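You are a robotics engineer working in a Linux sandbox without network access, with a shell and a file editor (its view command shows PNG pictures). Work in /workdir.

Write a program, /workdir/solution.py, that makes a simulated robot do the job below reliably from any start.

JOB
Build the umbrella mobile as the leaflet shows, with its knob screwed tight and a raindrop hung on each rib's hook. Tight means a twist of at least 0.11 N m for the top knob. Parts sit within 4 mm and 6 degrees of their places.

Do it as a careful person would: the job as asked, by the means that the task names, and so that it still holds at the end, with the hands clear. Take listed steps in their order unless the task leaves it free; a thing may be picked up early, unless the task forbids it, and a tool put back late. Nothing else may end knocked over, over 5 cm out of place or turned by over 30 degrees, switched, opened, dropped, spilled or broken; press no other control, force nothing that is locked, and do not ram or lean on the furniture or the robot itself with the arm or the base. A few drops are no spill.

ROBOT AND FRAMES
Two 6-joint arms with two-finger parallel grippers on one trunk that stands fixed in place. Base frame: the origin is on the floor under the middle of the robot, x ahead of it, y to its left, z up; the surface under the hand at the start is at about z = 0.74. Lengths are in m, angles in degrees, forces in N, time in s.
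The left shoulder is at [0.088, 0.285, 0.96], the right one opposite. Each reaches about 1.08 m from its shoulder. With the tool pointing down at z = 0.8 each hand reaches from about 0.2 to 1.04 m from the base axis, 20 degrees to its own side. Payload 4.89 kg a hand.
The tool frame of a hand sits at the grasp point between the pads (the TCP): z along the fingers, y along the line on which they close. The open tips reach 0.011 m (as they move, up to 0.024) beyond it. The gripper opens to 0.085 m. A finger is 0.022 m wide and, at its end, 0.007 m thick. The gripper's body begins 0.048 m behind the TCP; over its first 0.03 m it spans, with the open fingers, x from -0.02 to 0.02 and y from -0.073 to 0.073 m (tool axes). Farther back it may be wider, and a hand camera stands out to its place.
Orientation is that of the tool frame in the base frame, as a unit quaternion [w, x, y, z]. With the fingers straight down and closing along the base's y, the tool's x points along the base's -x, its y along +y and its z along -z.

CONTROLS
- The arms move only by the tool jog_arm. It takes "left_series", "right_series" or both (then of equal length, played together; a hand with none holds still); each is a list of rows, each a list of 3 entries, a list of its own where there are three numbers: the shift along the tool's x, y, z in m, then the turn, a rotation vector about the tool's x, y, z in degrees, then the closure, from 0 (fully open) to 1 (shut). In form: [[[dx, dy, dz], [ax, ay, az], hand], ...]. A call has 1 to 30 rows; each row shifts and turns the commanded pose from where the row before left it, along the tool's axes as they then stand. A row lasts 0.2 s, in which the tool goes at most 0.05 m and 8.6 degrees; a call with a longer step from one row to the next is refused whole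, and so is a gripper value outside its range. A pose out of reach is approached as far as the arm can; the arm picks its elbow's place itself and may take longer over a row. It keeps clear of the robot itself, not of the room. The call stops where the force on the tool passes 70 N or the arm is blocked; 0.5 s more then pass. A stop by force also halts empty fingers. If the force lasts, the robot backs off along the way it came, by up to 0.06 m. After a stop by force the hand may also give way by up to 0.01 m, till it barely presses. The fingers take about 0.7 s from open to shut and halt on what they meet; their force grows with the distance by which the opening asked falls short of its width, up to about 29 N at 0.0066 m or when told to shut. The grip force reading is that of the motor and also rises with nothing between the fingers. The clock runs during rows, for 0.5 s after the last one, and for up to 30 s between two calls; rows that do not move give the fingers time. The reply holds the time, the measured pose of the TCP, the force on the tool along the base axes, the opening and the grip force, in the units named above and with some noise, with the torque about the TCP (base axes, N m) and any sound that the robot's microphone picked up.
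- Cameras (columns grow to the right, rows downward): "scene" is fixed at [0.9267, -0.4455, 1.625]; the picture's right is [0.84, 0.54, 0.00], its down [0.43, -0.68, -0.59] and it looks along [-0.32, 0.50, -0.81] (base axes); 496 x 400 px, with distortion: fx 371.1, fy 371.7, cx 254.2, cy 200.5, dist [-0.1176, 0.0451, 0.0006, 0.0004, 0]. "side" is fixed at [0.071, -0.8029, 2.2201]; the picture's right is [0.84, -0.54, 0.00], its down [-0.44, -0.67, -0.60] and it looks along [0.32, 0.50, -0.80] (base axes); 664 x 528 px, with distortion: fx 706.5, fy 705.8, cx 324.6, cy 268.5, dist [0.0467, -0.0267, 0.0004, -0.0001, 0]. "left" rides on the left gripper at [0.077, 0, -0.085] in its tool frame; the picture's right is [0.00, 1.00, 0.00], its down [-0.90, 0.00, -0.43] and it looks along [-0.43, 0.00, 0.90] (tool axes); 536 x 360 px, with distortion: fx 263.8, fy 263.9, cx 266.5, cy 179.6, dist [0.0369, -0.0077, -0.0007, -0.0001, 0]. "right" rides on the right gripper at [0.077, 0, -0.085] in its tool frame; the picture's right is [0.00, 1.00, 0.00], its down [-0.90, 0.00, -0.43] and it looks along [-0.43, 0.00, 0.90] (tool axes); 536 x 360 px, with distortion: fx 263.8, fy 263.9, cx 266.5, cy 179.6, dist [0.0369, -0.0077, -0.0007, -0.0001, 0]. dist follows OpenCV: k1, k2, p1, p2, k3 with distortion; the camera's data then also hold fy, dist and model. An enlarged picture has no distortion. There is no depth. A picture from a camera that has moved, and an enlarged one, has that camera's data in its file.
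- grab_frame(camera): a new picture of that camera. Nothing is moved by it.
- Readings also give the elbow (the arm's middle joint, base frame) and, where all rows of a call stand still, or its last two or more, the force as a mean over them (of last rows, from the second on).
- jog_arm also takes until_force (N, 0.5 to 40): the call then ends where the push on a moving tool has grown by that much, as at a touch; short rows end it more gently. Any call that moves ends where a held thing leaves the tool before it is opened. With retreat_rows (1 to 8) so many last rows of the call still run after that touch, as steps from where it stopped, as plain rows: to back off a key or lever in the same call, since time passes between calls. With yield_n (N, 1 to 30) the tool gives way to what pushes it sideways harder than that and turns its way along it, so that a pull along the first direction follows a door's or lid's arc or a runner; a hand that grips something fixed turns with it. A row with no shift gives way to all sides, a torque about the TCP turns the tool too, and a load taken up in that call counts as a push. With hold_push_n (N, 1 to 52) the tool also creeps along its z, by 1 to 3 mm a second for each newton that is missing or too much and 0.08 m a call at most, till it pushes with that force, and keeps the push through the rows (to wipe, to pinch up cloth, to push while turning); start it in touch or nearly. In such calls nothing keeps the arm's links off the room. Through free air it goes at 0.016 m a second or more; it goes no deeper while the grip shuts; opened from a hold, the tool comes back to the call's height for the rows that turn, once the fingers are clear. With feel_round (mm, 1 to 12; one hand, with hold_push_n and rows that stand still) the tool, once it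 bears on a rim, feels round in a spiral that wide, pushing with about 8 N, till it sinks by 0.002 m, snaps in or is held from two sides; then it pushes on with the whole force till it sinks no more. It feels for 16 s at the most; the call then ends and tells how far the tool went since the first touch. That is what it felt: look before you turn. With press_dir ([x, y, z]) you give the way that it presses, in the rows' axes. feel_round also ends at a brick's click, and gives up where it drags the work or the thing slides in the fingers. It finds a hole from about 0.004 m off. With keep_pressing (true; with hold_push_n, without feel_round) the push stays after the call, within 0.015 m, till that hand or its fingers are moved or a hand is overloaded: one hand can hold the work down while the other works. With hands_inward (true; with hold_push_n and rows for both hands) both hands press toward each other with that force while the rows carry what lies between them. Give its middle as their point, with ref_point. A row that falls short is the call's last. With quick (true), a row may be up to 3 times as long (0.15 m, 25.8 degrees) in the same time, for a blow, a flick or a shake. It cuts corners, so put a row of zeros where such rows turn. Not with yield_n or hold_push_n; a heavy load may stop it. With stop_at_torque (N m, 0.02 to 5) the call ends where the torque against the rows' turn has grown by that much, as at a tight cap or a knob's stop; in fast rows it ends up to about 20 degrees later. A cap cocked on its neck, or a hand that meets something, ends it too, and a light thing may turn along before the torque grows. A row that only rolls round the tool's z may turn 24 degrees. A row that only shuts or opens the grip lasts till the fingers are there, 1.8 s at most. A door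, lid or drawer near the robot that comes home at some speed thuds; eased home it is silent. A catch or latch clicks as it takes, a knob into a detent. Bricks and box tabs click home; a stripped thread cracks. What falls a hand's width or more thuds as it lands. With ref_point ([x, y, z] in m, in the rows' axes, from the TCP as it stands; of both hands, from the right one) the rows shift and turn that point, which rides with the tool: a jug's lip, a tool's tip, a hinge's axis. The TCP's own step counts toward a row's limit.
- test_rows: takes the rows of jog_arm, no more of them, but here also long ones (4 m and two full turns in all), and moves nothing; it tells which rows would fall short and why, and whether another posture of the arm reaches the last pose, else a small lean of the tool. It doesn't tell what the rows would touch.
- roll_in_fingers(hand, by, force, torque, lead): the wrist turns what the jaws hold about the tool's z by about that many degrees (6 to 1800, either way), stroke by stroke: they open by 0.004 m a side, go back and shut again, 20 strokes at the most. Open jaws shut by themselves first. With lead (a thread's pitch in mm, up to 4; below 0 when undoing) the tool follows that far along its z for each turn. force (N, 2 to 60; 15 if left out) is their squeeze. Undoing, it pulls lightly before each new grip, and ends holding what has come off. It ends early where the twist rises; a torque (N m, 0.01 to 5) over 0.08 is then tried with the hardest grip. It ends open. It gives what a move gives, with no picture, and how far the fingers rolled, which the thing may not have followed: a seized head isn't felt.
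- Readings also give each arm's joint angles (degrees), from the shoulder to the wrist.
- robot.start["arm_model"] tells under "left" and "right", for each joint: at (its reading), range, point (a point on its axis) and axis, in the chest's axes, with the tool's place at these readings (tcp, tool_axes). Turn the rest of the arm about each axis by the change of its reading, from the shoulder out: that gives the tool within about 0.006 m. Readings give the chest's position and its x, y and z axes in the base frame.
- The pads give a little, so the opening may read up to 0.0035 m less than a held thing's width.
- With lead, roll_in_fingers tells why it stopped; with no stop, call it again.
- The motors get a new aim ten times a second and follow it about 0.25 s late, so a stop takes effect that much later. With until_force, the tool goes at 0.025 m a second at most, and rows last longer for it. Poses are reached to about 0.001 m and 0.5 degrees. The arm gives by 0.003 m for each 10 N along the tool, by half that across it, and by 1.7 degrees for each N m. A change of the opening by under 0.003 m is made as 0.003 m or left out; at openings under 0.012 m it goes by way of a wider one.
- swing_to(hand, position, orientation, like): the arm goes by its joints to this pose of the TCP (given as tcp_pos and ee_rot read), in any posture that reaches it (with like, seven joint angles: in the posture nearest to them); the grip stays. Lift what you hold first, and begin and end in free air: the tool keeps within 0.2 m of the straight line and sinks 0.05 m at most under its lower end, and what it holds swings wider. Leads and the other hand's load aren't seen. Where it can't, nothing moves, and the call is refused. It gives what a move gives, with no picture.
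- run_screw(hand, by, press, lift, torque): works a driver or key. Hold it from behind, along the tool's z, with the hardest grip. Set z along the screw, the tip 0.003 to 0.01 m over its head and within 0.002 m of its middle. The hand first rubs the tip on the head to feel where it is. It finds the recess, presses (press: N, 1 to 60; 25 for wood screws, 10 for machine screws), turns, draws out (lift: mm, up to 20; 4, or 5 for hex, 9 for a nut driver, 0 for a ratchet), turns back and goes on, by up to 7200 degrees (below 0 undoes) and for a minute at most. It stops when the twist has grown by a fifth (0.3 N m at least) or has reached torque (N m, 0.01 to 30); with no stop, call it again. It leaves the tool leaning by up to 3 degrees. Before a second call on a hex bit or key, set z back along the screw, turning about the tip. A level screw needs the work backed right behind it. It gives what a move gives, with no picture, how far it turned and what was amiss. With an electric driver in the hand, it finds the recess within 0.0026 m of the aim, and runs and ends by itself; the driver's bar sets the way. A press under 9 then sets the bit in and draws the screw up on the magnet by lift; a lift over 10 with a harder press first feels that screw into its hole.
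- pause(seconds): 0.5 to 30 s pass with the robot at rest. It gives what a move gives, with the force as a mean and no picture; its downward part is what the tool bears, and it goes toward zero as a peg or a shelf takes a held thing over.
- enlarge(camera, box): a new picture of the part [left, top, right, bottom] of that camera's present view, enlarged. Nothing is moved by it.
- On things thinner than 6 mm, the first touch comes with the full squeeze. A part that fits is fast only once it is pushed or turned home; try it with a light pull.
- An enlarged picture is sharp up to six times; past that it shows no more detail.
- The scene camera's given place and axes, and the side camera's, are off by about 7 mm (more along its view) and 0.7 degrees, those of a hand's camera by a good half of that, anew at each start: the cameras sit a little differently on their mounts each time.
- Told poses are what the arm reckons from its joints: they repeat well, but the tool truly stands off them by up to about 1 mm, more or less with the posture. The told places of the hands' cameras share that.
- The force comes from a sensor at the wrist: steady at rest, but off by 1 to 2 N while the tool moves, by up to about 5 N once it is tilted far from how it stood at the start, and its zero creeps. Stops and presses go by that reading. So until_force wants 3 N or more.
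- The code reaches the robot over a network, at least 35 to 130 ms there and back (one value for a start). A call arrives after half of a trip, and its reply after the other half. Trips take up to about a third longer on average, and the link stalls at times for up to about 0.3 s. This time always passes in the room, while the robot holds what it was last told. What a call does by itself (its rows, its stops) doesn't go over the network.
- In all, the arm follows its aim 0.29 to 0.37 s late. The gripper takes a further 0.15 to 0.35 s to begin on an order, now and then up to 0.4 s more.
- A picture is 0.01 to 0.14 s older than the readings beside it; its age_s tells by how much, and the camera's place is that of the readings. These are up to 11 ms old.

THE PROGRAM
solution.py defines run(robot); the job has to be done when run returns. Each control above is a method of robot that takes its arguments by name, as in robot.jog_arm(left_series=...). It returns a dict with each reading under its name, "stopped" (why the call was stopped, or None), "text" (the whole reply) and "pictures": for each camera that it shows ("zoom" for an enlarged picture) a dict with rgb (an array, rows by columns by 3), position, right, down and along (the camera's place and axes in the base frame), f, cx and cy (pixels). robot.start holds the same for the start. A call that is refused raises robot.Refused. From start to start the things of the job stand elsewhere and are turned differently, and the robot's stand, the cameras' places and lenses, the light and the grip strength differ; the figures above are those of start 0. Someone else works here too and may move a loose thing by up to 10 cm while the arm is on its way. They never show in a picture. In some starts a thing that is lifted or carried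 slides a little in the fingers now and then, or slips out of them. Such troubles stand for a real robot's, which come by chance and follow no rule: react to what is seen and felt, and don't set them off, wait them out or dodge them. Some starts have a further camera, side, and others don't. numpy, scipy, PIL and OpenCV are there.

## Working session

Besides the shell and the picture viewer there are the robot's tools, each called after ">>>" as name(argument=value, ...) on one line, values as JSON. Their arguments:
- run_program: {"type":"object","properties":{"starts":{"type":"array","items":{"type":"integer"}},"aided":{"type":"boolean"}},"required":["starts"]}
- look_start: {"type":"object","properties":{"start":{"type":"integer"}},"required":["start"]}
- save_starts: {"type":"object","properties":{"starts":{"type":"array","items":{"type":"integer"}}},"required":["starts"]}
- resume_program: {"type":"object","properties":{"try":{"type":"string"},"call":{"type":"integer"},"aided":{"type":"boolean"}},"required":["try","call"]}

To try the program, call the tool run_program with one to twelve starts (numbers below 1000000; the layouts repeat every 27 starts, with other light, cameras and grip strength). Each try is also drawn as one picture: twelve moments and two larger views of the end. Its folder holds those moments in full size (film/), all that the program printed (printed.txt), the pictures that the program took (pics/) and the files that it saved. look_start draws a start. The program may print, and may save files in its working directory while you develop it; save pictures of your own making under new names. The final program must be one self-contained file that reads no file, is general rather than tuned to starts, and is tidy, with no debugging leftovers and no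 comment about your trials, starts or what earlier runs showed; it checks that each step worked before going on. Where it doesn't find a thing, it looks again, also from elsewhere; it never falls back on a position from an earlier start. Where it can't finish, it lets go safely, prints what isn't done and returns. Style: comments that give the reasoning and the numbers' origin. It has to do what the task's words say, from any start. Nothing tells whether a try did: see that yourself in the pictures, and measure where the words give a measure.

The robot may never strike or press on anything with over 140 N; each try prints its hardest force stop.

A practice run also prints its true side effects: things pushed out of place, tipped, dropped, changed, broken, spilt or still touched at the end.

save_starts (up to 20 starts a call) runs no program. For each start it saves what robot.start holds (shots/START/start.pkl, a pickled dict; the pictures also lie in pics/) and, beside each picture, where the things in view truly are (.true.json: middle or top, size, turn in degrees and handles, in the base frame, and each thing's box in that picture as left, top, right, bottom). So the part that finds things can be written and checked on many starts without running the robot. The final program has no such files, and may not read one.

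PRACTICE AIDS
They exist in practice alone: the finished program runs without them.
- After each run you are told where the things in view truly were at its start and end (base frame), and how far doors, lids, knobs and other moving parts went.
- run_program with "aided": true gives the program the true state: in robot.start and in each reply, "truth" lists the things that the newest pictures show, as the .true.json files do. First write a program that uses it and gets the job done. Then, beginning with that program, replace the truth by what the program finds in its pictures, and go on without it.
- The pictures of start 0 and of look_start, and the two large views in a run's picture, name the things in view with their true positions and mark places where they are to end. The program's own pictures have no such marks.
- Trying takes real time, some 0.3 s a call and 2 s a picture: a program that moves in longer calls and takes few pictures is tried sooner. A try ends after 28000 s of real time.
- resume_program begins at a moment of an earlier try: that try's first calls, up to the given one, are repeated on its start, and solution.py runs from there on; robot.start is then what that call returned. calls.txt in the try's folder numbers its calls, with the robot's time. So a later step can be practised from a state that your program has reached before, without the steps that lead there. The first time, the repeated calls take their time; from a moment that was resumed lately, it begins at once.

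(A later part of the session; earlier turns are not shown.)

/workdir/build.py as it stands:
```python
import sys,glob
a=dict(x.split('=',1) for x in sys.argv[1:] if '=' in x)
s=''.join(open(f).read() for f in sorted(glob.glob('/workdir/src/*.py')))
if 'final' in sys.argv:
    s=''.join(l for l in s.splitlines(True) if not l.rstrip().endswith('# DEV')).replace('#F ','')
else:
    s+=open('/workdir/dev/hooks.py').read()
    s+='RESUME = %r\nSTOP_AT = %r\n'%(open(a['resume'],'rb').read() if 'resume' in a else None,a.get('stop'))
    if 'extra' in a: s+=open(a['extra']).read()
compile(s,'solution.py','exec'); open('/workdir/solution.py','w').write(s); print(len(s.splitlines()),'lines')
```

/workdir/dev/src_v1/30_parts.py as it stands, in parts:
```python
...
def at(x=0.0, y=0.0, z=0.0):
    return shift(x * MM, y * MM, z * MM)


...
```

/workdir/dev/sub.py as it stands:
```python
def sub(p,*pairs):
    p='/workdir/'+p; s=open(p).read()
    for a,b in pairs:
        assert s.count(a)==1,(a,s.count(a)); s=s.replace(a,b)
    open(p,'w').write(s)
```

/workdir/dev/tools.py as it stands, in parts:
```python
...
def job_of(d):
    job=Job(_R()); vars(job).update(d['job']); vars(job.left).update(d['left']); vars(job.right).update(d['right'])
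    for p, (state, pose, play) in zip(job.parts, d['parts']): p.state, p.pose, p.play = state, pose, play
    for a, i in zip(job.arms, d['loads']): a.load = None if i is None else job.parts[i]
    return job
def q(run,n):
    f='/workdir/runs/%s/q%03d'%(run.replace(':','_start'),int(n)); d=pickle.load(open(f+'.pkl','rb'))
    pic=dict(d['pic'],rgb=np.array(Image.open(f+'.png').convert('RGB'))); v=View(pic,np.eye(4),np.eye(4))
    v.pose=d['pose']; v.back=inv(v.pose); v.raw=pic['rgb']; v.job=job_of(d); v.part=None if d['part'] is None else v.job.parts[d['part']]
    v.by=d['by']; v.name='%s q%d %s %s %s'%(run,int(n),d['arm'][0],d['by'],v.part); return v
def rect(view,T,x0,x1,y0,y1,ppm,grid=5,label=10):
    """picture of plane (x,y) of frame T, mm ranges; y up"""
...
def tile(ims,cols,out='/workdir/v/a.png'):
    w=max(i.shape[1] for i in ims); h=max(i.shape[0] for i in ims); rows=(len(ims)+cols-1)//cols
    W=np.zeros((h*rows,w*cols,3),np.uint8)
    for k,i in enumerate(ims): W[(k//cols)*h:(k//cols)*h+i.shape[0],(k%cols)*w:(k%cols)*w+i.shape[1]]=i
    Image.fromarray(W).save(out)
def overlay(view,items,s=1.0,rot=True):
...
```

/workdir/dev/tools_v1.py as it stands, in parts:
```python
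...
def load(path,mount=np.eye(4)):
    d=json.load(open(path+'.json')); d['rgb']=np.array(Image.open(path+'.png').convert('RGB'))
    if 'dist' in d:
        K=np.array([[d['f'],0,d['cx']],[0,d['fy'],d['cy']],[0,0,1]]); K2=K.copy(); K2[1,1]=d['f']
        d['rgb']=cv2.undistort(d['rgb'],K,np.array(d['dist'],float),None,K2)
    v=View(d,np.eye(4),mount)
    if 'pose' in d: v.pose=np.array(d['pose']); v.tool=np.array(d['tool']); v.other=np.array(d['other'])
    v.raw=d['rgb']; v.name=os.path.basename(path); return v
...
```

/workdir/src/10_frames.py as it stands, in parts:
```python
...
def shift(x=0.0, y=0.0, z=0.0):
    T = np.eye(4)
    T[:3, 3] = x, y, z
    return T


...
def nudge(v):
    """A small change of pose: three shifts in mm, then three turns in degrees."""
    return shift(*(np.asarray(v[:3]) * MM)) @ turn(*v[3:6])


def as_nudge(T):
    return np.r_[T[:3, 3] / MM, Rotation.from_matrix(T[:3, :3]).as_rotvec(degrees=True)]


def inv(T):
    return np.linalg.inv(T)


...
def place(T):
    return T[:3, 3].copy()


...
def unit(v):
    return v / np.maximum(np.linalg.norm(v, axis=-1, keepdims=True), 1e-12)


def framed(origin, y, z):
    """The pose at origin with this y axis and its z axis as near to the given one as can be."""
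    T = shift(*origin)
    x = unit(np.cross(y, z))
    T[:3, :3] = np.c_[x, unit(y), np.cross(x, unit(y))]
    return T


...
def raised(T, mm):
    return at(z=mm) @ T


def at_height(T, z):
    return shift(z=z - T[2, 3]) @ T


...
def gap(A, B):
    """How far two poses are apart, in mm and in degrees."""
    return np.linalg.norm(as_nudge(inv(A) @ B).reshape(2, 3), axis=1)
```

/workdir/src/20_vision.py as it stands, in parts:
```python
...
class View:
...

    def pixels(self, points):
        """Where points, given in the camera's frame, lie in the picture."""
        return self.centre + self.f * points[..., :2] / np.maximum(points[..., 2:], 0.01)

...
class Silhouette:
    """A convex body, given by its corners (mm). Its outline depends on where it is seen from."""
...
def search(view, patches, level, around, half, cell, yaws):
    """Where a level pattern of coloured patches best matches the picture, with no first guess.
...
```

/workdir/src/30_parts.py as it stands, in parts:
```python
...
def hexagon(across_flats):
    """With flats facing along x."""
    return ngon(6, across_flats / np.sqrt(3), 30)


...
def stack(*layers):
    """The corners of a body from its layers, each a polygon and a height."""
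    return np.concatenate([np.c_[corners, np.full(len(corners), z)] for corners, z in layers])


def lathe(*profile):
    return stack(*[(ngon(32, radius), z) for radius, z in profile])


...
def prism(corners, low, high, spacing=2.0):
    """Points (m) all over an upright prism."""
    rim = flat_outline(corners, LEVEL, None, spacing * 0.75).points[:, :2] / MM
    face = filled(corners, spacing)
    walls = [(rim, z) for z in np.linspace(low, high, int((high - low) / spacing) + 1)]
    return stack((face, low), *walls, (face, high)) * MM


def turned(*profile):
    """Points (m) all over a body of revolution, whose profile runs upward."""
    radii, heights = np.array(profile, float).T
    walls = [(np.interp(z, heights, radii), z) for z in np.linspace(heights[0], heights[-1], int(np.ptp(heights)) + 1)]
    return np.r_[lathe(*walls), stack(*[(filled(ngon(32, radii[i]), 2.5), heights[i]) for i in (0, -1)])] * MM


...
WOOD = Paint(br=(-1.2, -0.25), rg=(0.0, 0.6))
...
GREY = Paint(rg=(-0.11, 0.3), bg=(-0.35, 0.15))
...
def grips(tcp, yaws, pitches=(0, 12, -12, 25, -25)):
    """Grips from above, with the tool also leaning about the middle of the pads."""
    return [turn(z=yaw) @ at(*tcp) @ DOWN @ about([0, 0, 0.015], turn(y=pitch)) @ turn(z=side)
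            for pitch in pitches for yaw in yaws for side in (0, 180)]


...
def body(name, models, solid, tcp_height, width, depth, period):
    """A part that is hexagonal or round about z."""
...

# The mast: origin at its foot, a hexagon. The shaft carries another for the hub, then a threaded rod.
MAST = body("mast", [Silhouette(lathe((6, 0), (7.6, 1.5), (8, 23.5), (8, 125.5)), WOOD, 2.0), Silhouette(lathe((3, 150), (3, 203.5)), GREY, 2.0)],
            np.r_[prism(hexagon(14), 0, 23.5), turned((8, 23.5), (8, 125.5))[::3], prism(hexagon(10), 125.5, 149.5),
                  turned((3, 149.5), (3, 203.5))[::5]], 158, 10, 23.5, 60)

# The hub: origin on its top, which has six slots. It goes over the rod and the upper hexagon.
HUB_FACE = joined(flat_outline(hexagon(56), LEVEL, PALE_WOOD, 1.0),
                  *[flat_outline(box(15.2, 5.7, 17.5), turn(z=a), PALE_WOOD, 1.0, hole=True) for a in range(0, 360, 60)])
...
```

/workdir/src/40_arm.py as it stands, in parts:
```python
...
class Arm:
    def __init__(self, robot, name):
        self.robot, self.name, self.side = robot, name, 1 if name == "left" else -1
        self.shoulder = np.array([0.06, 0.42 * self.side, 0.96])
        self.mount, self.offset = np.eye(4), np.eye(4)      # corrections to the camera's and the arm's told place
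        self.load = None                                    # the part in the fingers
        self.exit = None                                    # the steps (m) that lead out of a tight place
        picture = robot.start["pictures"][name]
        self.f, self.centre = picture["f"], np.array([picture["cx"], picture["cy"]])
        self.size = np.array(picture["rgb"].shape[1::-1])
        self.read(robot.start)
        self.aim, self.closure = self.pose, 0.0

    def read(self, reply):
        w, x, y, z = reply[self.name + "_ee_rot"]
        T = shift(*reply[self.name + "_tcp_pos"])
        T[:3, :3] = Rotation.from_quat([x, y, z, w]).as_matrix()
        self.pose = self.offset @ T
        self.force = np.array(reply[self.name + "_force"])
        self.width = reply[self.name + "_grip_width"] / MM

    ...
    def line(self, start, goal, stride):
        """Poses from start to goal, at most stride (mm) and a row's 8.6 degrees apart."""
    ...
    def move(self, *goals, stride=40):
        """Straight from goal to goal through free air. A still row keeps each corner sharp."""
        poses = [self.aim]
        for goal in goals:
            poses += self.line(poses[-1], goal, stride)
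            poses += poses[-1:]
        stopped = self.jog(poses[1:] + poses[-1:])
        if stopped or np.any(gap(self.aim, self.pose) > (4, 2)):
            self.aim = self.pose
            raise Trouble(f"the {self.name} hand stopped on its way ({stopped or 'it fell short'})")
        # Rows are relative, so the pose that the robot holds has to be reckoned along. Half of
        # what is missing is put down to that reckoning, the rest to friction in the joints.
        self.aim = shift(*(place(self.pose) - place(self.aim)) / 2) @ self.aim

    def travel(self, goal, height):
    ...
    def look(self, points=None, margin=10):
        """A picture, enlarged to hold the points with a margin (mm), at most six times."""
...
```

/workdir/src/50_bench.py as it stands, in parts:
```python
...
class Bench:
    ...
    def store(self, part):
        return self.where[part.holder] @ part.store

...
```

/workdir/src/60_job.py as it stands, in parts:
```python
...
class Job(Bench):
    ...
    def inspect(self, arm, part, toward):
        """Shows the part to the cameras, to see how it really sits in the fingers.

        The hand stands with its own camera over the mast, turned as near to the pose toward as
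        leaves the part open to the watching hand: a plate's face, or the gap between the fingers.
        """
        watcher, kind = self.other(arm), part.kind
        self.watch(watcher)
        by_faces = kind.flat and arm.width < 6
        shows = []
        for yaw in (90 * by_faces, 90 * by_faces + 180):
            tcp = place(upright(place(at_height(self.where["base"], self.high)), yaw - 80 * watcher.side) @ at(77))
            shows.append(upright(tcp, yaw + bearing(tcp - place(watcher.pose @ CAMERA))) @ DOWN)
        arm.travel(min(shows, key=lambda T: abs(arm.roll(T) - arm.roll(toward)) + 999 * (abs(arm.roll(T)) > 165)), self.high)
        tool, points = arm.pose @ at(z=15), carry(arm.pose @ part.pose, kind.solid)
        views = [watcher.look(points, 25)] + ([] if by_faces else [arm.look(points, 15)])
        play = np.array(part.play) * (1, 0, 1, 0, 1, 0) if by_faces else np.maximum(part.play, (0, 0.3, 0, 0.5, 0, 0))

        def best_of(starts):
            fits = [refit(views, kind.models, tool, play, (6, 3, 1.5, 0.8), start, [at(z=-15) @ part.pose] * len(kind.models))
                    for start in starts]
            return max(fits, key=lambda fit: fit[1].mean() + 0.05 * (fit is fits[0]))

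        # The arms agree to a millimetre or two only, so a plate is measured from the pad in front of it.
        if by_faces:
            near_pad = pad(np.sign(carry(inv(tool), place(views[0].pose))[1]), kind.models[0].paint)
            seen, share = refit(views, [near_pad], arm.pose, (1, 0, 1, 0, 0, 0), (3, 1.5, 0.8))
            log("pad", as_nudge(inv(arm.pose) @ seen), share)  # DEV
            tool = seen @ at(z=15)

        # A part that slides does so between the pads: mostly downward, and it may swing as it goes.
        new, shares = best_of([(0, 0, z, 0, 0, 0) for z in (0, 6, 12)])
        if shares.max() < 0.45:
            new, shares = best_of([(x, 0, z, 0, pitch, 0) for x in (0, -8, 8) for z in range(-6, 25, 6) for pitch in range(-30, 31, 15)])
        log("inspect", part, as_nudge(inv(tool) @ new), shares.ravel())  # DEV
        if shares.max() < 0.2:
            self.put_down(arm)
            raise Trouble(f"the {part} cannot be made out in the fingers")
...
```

```bash
cd /workdir && cat > /tmp/m2.py <<'E'
exec(open('/workdir/dev/tools.py').read())
ims=[]
for run,n in (('017:27',35),('017:29',37),('017:32',35),('017:34',37)):
    v=q(run,n); a=v.job.right
    T=a.pose@a.load.pose
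    d=place(T)-place(v.pose); d[2]=0
    F=framed(place(T),(0,0,1),-unit(d))
    ims.append(rect(v,F,-20,20,-10,50,8))
    print(as_nudge(inv(a.pose)@F))
tile(ims,4)
E
python3 /tmp/m2.py
```

```text
[ -0.15   0.35 158.39 -69.89 -68.99  68.93]
[ -1.2    0.03 158.11 -69.44 -69.2   68.81]
[  0.27   0.36 158.   -69.01 -69.62  69.82]
[  0.14   0.53 158.   -69.49 -68.95  68.95]
```

View /workdir/v/a.png

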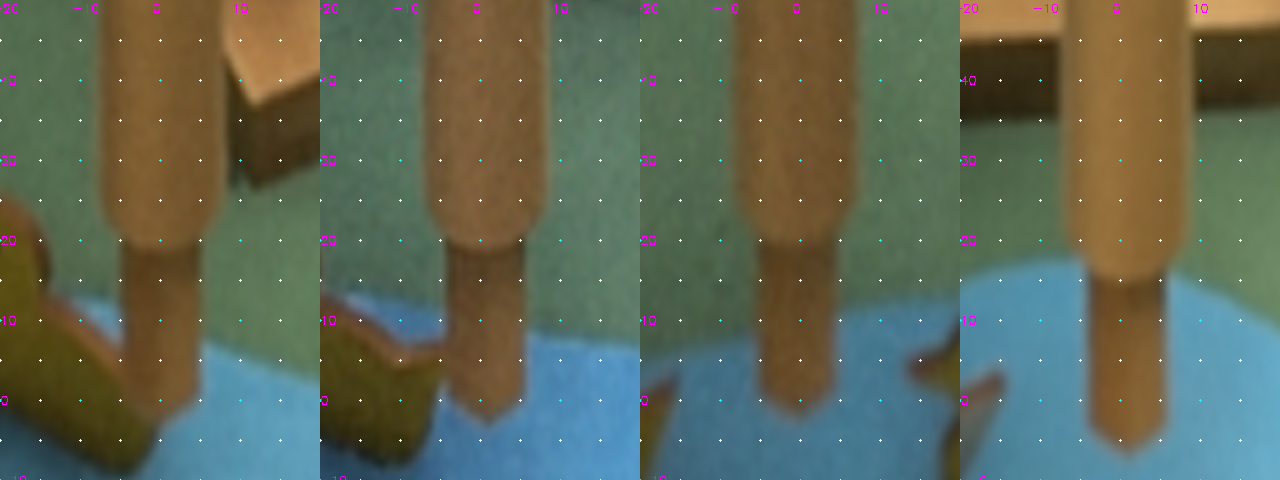

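```bash
cd /workdir && for s in 27 29 30 34 37; do echo "=== $s"; grep -E " (inspect|felt|confirm|gripped) (hub|cap|knob)| rolled " runs/017_start$s/log.txt | cut -d' ' -f1,2,4- | sed 's/  */ /g; s/\[0. 0. 0. 0. 0. 0.\]/0/' | cut -c1-150; done
```

```text
=== 27
c166 p39 gripped hub 56 56 [0.3 0.2 0.8]
c171 p41 inspect hub [ 1.05 0.32 -0.23 0.04 0.24 -0. ] [0.51 0.55]
c175 p42 felt hub 6 0 True [-0.86 0.01 52.42] [ 0.1 -0.1 1.7]
c179 p42 felt hub 6 (1.1, 0, 0, 0, 0, 0) True [-1.35 0.15 0.61] [-0.5 0. 1.8]
c183 p43 confirm hub left [0.74 0.39] [[0.77]] 1
c312 p69 gripped cap 40.8 43 [0.4 0. 0.7]
c317 p71 inspect cap [ 1.21 0.14 -1.38 -0.45 0.96 -0. ] [0.51 0.12]
c321 p72 felt cap 6 0 True [ 0.7 -0.64 0.37] [ 0.2 -0.4 2.1]
c325 p73 confirm cap left [1.23 0.35] [[0.71]] 1
c330 p74 gripped knob 25.2 25.5 [0.5 0.1 0.9]
c335 p76 inspect knob [ 3.59 0.15 -0.49 -0.07 -0.05 -0. ] [0.38 0.4 ]
c340 p77 felt knob 6 0 True [-1.56 0.39 5.14] [0.2 0. 1.8]
c352 p79 rolled 1]chest axes: [[1.0, 0.0, 0.0], [0.0, 1.0, 0.0], [0.0, 0.0, 1.0]]fingers rolled: 1050.0strokes: 7 28.3
c353 p79 rolled 01]chest axes: [[1.0, 0.0, 0.0], [0.0, 1.0, 0.0], [0.0, 0.0, 1.0]]fingers rolled: 900.0strokes: 6 26.8
c354 p79 rolled 1.0]]fingers rolled: 246.0strokes: 4stopped: the twist at the wrist rose to the torque asked for 26.3
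c364 p84 confirm knob left [0.82 0.35] [[0.74]] 1
=== 29
c743 p64 gripped hub 56.2 56 [-0.2 0. -0.5]
c748 p66 inspect hub [ 1.43 0.05 -0.33 0.09 0.02 -0. ] [0.59 0.49]
c753 p67 felt hub 6 0 True [-0.48 0.65 0.22] [ 0.8 0. -0.4]
c757 p68 confirm hub left [0.22 0.32] [[0.72]] 1
c886 p94 gripped cap 40.7 43 [0.9 2.7 1.2]
c891 p96 inspect cap [ 2.18 0.19 -0.44 0.47 0.17 0. ] [0.3 0.37]
c897 p97 felt cap 6 0 True [-0.93 0.46 -0.37] [ 0.2 0.8 -0.6]
c901 p98 confirm cap left [1.19 0.11] [[0.77]] 1
c908 p99 gripped knob 26.6 25.5 [-0.4 0.6 2. ]
c913 p101 inspect knob [ 2.56 0.28 -0.15 -0.12 -0.7 0. ] [0.29 0.26]
c919 p102 felt knob 6 0 True [-0.14 -0.61 4.9 ] [ 0.2 0.5 -0.5]
c929 p104 rolled 9]chest axes: [[1.0, 0.0, 0.0], [0.0, 1.0, 0.0], [0.0, 0.0, 1.0]]fingers rolled: 1050.0strokes: 7 30.4
c930 p104 rolled 99]chest axes: [[1.0, 0.0, 0.0], [0.0, 1.0, 0.0], [0.0, 0.0, 1.0]]fingers rolled: 900.0strokes: 6 27.6
c931 p104 rolled 1.0]]fingers rolled: 269.0strokes: 4stopped: the twist at the wrist rose to the torque asked for 27.5
c941 p109 confirm knob left [1.13 0.67] [[0.72]] 1
=== 30
c156 p39 gripped hub 56 56 [ 0.4 0.5 -0.1]
c161 p41 inspect hub [-0.06 1. -0.86 0.05 0.05 0. ] [0.79 0.64]
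c167 p42 felt hub 6 0 True [-0.8 0.01 0.76] [0.4 0.3 0.8]
c171 p43 confirm hub left [0.93 0.64] [[0.76]] 1
c299 p68 gripped cap 41.9 43 [0.9 3. 0.3]
c304 p70 inspect cap [ 0.96 1.03 -3.98 -0.06 -1.49 0. ] [0.28 0.56]
c310 p71 felt cap 6 0 True [-1.11 0.69 0.93] [0.9 1. 0.6]
c314 p72 confirm cap left [1.55 0.48] [[0.78]] 1
c321 p73 gripped knob 25.3 25.5 [0.5 2.7 0.5]
c326 p75 inspect knob [ 1.71 1.13 -0.47 -0.23 -0.13 -0. ] [0.33 0.45]
c332 p76 felt knob 6 0 True [-0.64 1.09 4.98] [0.1 0.1 1. ]
c342 p78 rolled 1]chest axes: [[1.0, 0.0, 0.0], [0.0, 1.0, 0.0], [0.0, 0.0, 1.0]]fingers rolled: 1050.0strokes: 7 30.7
c343 p78 rolled 01]chest axes: [[1.0, 0.0, 0.0], [0.0, 1.0, 0.0], [0.0, 0.0, 1.0]]fingers rolled: 900.0strokes: 6 29.4
c344 p78 rolled 1.0]]fingers rolled: 248.0strokes: 4stopped: the twist at the wrist rose to the torque asked for 29
c359 p85 confirm knob left [1.4 0.12] [[0.68]] 1
=== 34
c187 p44 gripped hub 56 56 [0.3 0.9 0.3]
c192 p46 inspect hub [ 0.02 0.89 -0.71 -0.23 -0.1 0. ] [0.66 0.62]
c198 p47 felt hub 6 0 True [ 0.03 -0.1 0.81] [-0.5 0.1 1.5]
c202 p48 confirm hub left [0.86 0.44] [[0.81]] 1
c328 p73 gripped cap 41.9 43 [-0.1 -0.2 0. ]
c333 p75 inspect cap [-2. 0.6 -1.22 -0.14 0.35 0. ] [0.6 0.61]
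c337 p76 felt cap 6 0 True [-0.07 -0.31 0.33] [ 0.6 -0.2 1.7]
c341 p77 confirm cap left [0.86 0.4 ] [[0.65]] 1
c347 p78 gripped knob 24.8 25.5 [ 0.1 0.5 -0.4]
c352 p80 inspect knob [ 2.31 0.68 -3.55 -0.01 0.39 -0. ] [0.35 0.37]
c358 p81 felt knob 6 0 True [-0.78 0.33 5.02] [0.4 0.1 0.5]
c369 p83 rolled 9]chest axes: [[1.0, 0.0, 0.0], [0.0, 1.0, 0.0], [0.0, 0.0, 1.0]]fingers rolled: 1060.0strokes: 7 30.3
c370 p83 rolled 99]chest axes: [[1.0, 0.0, 0.0], [0.0, 1.0, 0.0], [0.0, 0.0, 1.0]]fingers rolled: 900.0strokes: 6 27.8
c371 p83 rolled 1.0]]fingers rolled: 250.0strokes: 4stopped: the twist at the wrist rose to the torque asked for 27.2
c381 p88 confirm knob left [1.57 0.7 ] [[0.71]] 1
=== 37
c552 p78 gripped hub 56 56 [0.1 0.5 0.7]
c557 p80 inspect hub [-0.99 0.36 -0.43 0.14 0.4 0. ] [0.8 0.68]
c564 p81 felt hub 6 0 True [-1.46 0.69 0.73] [-0.5 0. 0.8]
c568 p82 confirm hub left [0.75 0.03] [[0.85]] 1
c697 p107 gripped cap 42.4 43 [0.1 0.6 0.8]
c702 p109 inspect cap [ 0.17 0.15 -0.56 -0.17 0.82 -0. ] [0.66 0.74]
c707 p110 felt cap 6 0 True [ 0.31 -0.02 -0.33] [-0.2 0.6 2.1]
c711 p111 confirm cap left [0.58 0.25] [[0.75]] 1
c718 p112 gripped knob 25.3 25.5 [-0.2 0.5 1. ]
c723 p114 inspect knob [ 0.38 0.3 -0.8 -0.12 -0.09 0. ] [0.29 0.35]
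c729 p115 felt knob 6 0 True [-0.23 0.17 4.8 ] [0.3 0.6 1.4]
c730 p115 rolled 1]chest axes: [[1.0, 0.0, 0.0], [0.0, 1.0, 0.0], [0.0, 0.0, 1.0]]fingers rolled: 1050.0strokes: 7 30.7
c731 p115 rolled 01]chest axes: [[1.0, 0.0, 0.0], [0.0, 1.0, 0.0], [0.0, 0.0, 1.0]]fingers rolled: 900.0strokes: 6 28.7
c732 p115 rolled 1.0]]fingers rolled: 250.0strokes: 4stopped: the twist at the wrist rose to the torque asked for 28.1
c742 p120 confirm knob left [1.51 0.4 ] [[0.78]] 1
```

```bash
cd /workdir && python3 - <<'E'
import re
for run,c in (('017_start27',401),('017_start37',840)):
    t=open('runs/%s/replies.txt'%run).read()
    for k in (c-1,c):
        m=re.search(r'^c%d .*?(?=^c\d+ )'%k,t,re.S|re.M); print(m.group(0)[:1100]); print()
E
```

```text
c400 jog_arm {}
time: 929.5
left_tcp_pos: [0.5914, 0.0715, 1.0735]
left_ee_rot: [-0.001, 0.95, 0.313, 0.002]
left_force: [-1.3, 0.1, -0.2]
left_wrist_torque: [0.02, -0.16, 0.03]
left_grip_width: 0.004
left_finger_force: 21.6
left_joint angles: [21.2, 18.1, 0.0, 79.1, 97.3, 90.3, -122.3]
left_elbow: [0.1802, 0.3662, 1.364]
right_tcp_pos: [0.6118, -0.211, 1.188]
right_ee_rot: [0.227, -0.614, 0.731, 0.191]
right_force: [-1.1, 1.0, 0.1]
right_wrist_torque: [-0.06, -0.16, -0.09]
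right_grip_width: 0.038
right_finger_force: 0.0
right_joint angles: [-6.6, 3.3, 0.0, 86.8, 92.4, 55.6, -85.9]
right_elbow: [0.085, -0.4158, 1.3841]
left joints allow a turn about the tool's z of: [50.0, -290.0]
chest position: [0.0, 0.0001, 0.9601]
chest axes: [[1.0, 0.0, 0.0], [0.0, 1.0, 0.0], [0.0, 0.0, 1.0]]


c401 jog_arm {}
time: 931.8
left_tcp_pos: [0.5799, 0.0322, 1.0732]
left_ee_rot: [-0.001, 1.0, 0.031, 0.001]
left_force: [-1.0, 0.3, -0.4]
left_mean force: [-1.12, 0.15, -0.28]
left_wrist_torque: [-0.02, -0.11, 0.02]
left_grip_width: 0.004
left_finger_force: 22.1
left_joint angles: [24.8, 19.9, 0.0, 76.6, 96.6, 90.1, -151.7]
left_elbow: [0.189, 0.353, 1.3601]
right_tcp_pos: [0.6117, -0.2111, 1.188]
right_ee_rot: [0.227, -0.614, 0.731, 0.191]
right_force: [-1.2, 0.9, -0.2]
right_mean force: [-1.09, 0.81, 0.14]
right_wrist_torque: [-0.05, -0.15, -0.09]
right_grip_width: 0.038
right_finger_force: 0.1
right_joint angles: [-6.6, 3.3, 0.0, 86.8, 92.4, 55.6, -85.9]
right_elbow: [0.085, -0.4158, 1.3841]
left joints allow a turn about the tool's z of: [20.0, -320.0]
chest position: [0.0, 0.0001, 0.9601]
chest axes: [[1.0, 0.0, 0.0], [0.0, 1.0, 0.0], [0.0, 0.0, 1.0]]


c839 jog_arm {}
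time: 1633.2
left_tcp_pos: [0.8891, 0.3945, 1.0791]
left_ee_rot: [-0.002, -0.633, 0.774, 0.0]
left_force: [-0.2, -0.9, 0.8]
left_wrist_torque: [0.12, -0.05, -0.02]
left_grip_width: 0.0208
left_finger_force: 0.1
left_joint angles: [-7.6, 54.0, 0.0, 19.6, 73.3, 89.9, 70.9]
left_elbow: [0.4019, 0.458, 1.21]
right_tcp_pos: [0.582, -0.166, 1.1874]
right_ee_rot: [0.229, -0.613, 0.732, 0.19]
right_force: [0.0, -1.0, 0.3]
right_wrist_torque: [0.05, 0.0, 0.03]
right_grip_width: 0.0371
right_finger_force: 0.0
right_joint angles: [-1.8, 0.3, 0.0, 90.9, 97.1, 55.8, -80.0]
right_elbow: [0.063, -0.4129, 1.3852]
left joints allow a turn about the tool's z of: [240.0, -100.0]
chest position: [-0.0002, -0.0, 0.9601]
chest axes: [[1.0, 0.0, 0.0], [0.0, 1.0, 0.0001], [0.0, -0.0001, 1.0]]


c840 jog_arm {}
time: 1635.7
left_tcp_pos: [0.8998, 0.4054, 0.8929]
left_ee_rot: [0.004, -0.685, 0.728, -0.001]
left_force: [-0.2, -0.8, 1.0]
left_mean force: [0.3, -1.03, 0.79]
left_wrist_torque: [0.13, -0.02, -0.01]
left_grip_width: 0.0208
left_finger_force: 0.0
left_joint angles: [-8.2, 53.8, 0.0, 47.5, 101.7, 90.1, 78.3]
left_elbow: [0.3999, 0.4621, 1.2111]
right_tcp_pos: [0.582, -0.166, 1.1874]
right_ee_rot: [0.228, -0.614, 0.732, 0.19]
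right_force: [0.3, -1.0, -0.1]
right_mean force: [0.04, -0.98, 0.02]
right_wrist_torque: [0.09, 0.01, 0.06]
right_grip_width: 0.0371
right_finger_force: 0.0
right_joint angles: [-1.8, 0.3, 0.0, 90.9, 97.0, 55.8, -80.0]
right_elbow: [0.063, -0.4129, 1.3852]
left joints allow a turn about the tool's z of: [250.0, -90.0]
chest position: [-0.0002, 0.0001, 0.9601]
chest axes: [[1.0, 0.0, 0.0], [0.0, 1.0, 0.0], [0.0, 0.0, 1.0]]
```

```bash
cd /workdir && cat > /tmp/m3.py <<'E'
exec(open('/workdir/dev/tools.py').read())
d=pickle.load(open('/workdir/runs/017_start37/state_838.pkl','rb')); j=job_of(d); part=j.parts[d['part']]; a=j.left
def pose(p,q):
    T=shift(*p); T[:3,:3]=Rotation.from_quat([q[1],q[2],q[3],q[0]]).as_matrix(); return T
m839=pose([0.8891, 0.3945, 1.0791],[-0.002, -0.633, 0.774, 0.0]); m840=pose([0.8998, 0.4054, 0.8929],[0.004, -0.685, 0.728, -0.001])
for g in part.kind.grips[:2]:
    goal=raised(j.store(part)@g,70); print(gap(goal,m840), as_nudge(inv(goal)@m840))
    if gap(goal,m840)[1]<20:
        poses=[a.aim]
        for G in [at_height(T,max(j.high,T[2,3])) for T in (a.aim,goal)]+[goal]:
            poses+=a.line(poses[-1],G,40); poses+=poses[-1:]
        poses=poses[1:]+poses[-1:]
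        print(len(poses))
        for k in range(26,len(poses)): print(k,place(poses[k])*1000,as_nudge(inv(poses[k-1])@poses[k]),gap(poses[k],m839))
v=q('017:27',91); print(as_nudge(inv(v.job.left.pose)@pose([0.5799, 0.0322, 1.0732],[-0.001, 1.0, 0.031, 0.001])))
E
python3 /tmp/m3.py
```

```text
[  4.46 179.83] [   0.03    1.89   -4.04   -0.4    -0.62 -179.83]
[4.46 0.5 ] [-0.03 -1.89 -4.04  0.4  -0.25  0.17]
39
26 [ 862.52  364.25 1076.26] [-13.56   0.82  -0.13   0.17  -0.47  -8.16] [40.37 24.58]
27 [ 871.37  374.56 1075.83] [-13.54  -1.11  -0.02   0.24  -0.44  -8.16] [26.89 16.4 ]
28 [ 880.21  384.86 1075.41] [-13.25  -3.02   0.09   0.3   -0.4   -8.16] [13.62  8.23]
29 [ 889.06  395.17 1074.99] [-12.68  -4.87   0.2    0.35  -0.36  -8.16] [4.17 0.28]
30 [ 897.91  405.48 1074.56] [-11.86  -6.62   0.31   0.4   -0.3   -8.16] [14.79  8.13]
31 [ 897.91  405.48 1074.56] [ 0.  0.  0.  0.  0. -0.] [14.79  8.13]
32 [ 897.91  405.48 1037.42] [ 0.    0.   37.14  0.    0.   -0.  ] [43.99  8.13]
33 [ 897.91  405.48 1000.28] [ 0.    0.   37.14  0.    0.   -0.  ] [80.07  8.13]
34 [897.91 405.48 963.14] [ 0.    0.   37.14  0.    0.   -0.  ] [116.81   8.13]
35 [897.91 405.48 926.  ] [ 0.    0.   37.14  0.    0.   -0.  ] [153.74   8.13]
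36 [897.91 405.48 888.86] [ 0.    0.   37.14  0.    0.   -0.  ] [190.76   8.13]
37 [897.91 405.48 888.86] [ 0.  0.  0.  0.  0. -0.] [190.76   8.13]
38 [897.91 405.48 888.86] [ 0.  0.  0.  0.  0. -0.] [190.76   8.13]
[-0. -0.  0.  0. -0.  0.]
```

```bash
cd /workdir && cat > /tmp/m1.py <<'E'
exec(open('/workdir/dev/tools.py').read())
ims=[]
for run,n in (('017:27',75),('017:29',100),('017:34',79),('017:27',70),('017:30',69),('017:34',74)):
    after=q(run,n+2)
    arm=after.job.right
    for k in (n,n+1):
        v=q(run,k)
        it=[(v.job.right.pose@arm.load.pose,m) for m in arm.load.kind.models]
        ims.append(overlay(v,it,0.9))
tile(ims,4)
E
python3 /tmp/m1.py
```

```text
(no output)
```

View /workdir/v/a.png

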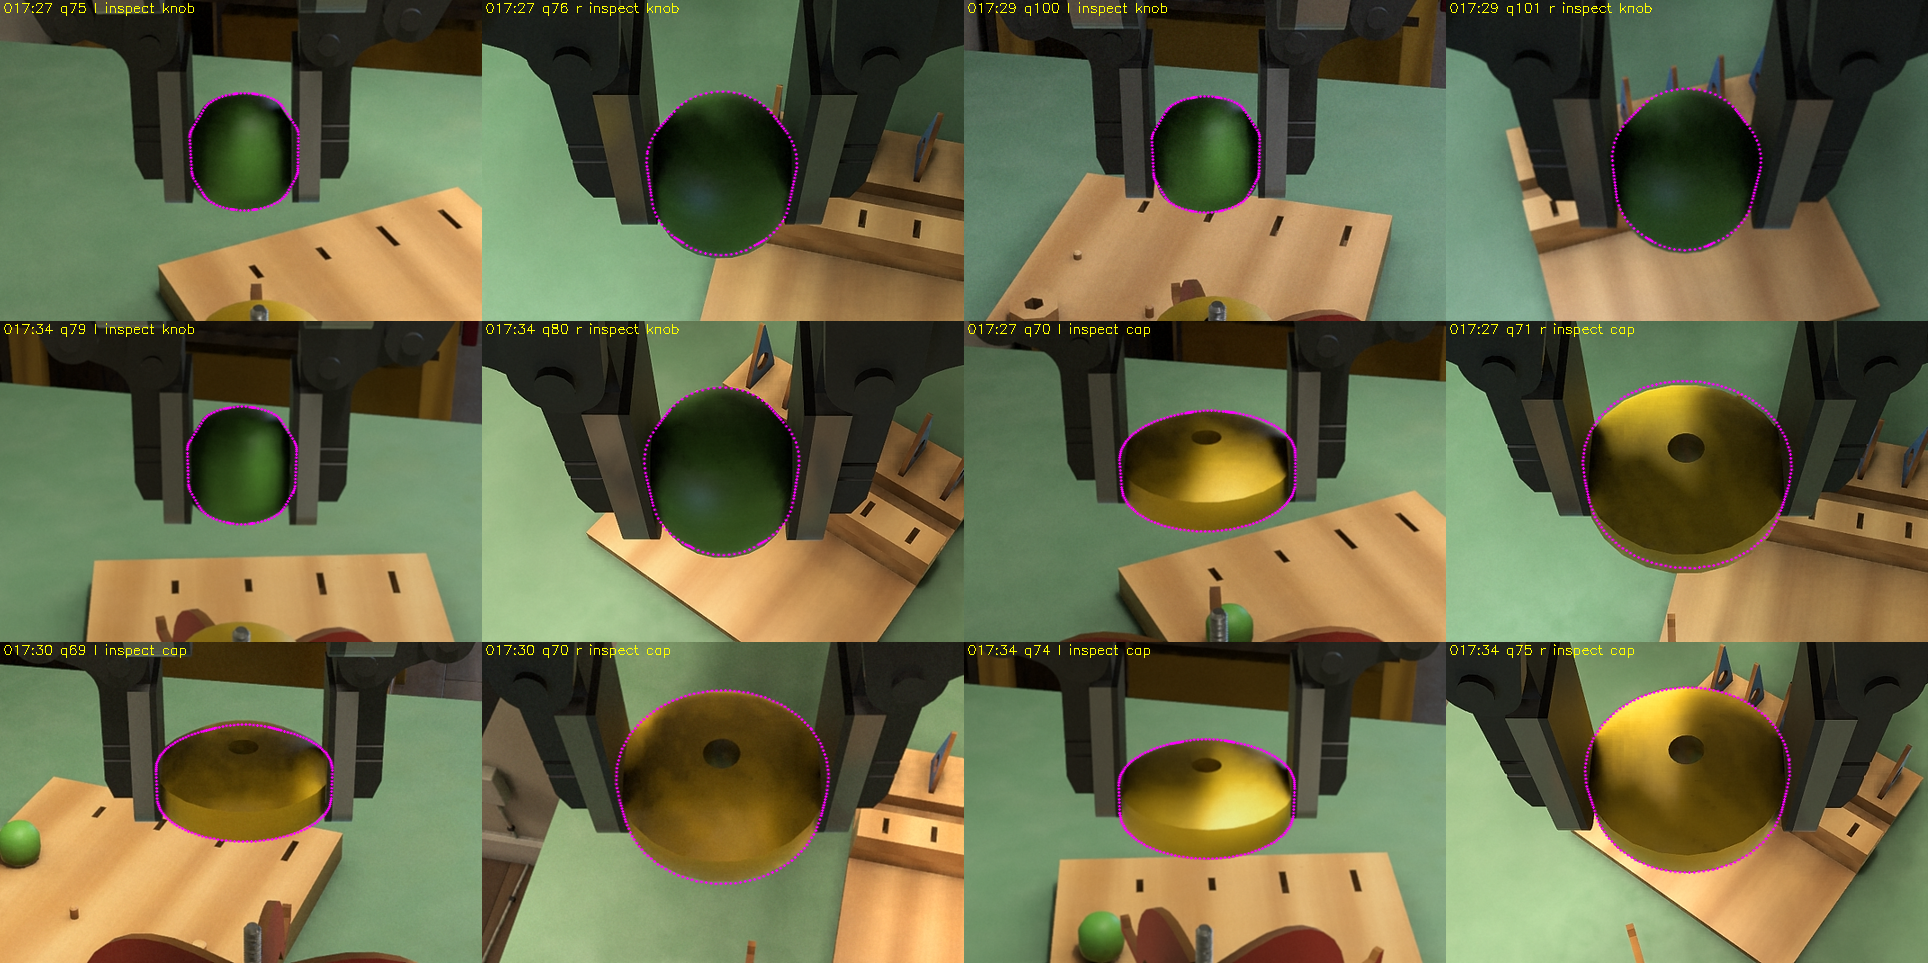

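```bash
cd /workdir && cat dev/sub.py && cat > /tmp/e.py <<'E'
exec(open('/workdir/dev/sub.py').read())
sub('src/30_parts.py',
('''# The mast: origin at its foot, a hexagon. The shaft carries another for the hub, then a threaded rod.
MAST = body("mast", [Silhouette(lathe((6, 0), (7.6, 1.5), (8, 23.5), (8, 125.5)), WOOD, 2.0), Silhouette(lathe((3, 150), (3, 203.5)), GREY, 2.0)],
            np.r_[prism(hexagon(14), 0, 23.5), turned((8, 23.5), (8, 125.5))[::3], prism(hexagon(10), 125.5, 149.5),
                  turned((3, 149.5), (3, 203.5))[::5]], 158, 10, 23.5, 60)
''','''# The mast: origin at its foot, a hexagon. The shaft carries another for the hub, then a threaded rod.
SHAFT, ROD = [(8, 23.5), (8, 125.5)], [(3, 149.5), (3, 203.5)]
MAST = body("mast", [Silhouette(lathe(*SHAFT), WOOD, 1.5), Silhouette(lathe(*ROD), GREY, 2.0),
                     Silhouette(stack((hexagon(10), 0), (hexagon(10), 18)), WOOD, 1.0)],
            np.r_[prism(hexagon(10), 0, 23.5), turned(*SHAFT)[::3], prism(hexagon(10), 125.5, 149.5), turned(*ROD)[::5]],
            158, 10, 23.5, 60)
'''))
sub('src/20_vision.py',
('''    def pixels(self, points):
        """Where points''','''    def displace(self, step):
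        self.pose = shift(*step) @ self.pose
        self.back = inv(self.pose)

    def pixels(self, points):
        """Where points'''))
sub('src/40_arm.py',
('''        self.load = None                                    # the part in the fingers
''','''        self.bias = np.zeros(3)                             # how far off the watching hand sees these fingers
        self.load = None                                    # the part in the fingers
'''),
('''np.any(gap(self.aim, self.pose) > (4, 2)):''','''np.any(gap(self.aim, self.pose) > (12, 4)):'''),
('''        # Rows are relative, so the pose that the robot holds has to be reckoned along. Half of
        # what is missing is put down to that reckoning, the rest to friction in the joints.
        self.aim = shift(*(place(self.pose) - place(self.aim)) / 2) @ self.aim
''','''        # Rows are relative, so the pose that the robot holds has to be reckoned along. Of what is
        # missing, half a millimetre or degree at most is friction in the joints; the rest is that reckoning.
        miss = as_nudge(inv(self.aim) @ self.pose)
        self.aim = self.aim @ nudge(miss - np.clip(miss, -1, 1) / 2)
'''))
sub('src/60_job.py',
('''        leaves the part open to the watching hand: a plate's face, or the gap between the fingers.
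''','''        leaves the part open to the watching hand. That looks at the back of a finger where the part
        reaches well beyond the pads and may swing between them, else through the gap between the fingers.
'''),
('''        for yaw in (90 * by_faces, 90 * by_faces + 180):
''','''        for yaw in (90, 270) if by_faces or kind is MAST else (0, 180):
'''),
('''        views = [watcher.look(points, 25)] + ([] if by_faces else [arm.look(points, 15)])
''','''        views = [watcher.look(points, 25)] + ([] if by_faces else [arm.look(points, 15)])
        views[0].displace(-arm.bias)
'''),
('''        # The arms agree to a millimetre or two only, so a plate is measured from the pad in front of it.
''','''        # The arms agree to a millimetre or two only. A pad that shows clearly before a plate tells by how much.
'''),
('''            tool = seen @ at(z=15)
''','''            if share.min() > 0.2:
                arm.bias = arm.bias + place(seen) - place(arm.pose)
                views[0].displace(place(arm.pose) - place(seen))
'''))
E
python3 /tmp/e.py && python3 build.py stop="rib 1"
```

```text
def sub(p,*pairs):
    p='/workdir/'+p; s=open(p).read()
    for a,b in pairs:
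        assert s.count(a)==1,(a,s.count(a)); s=s.replace(a,b)
    open(p,'w').write(s)
1767 lines
```

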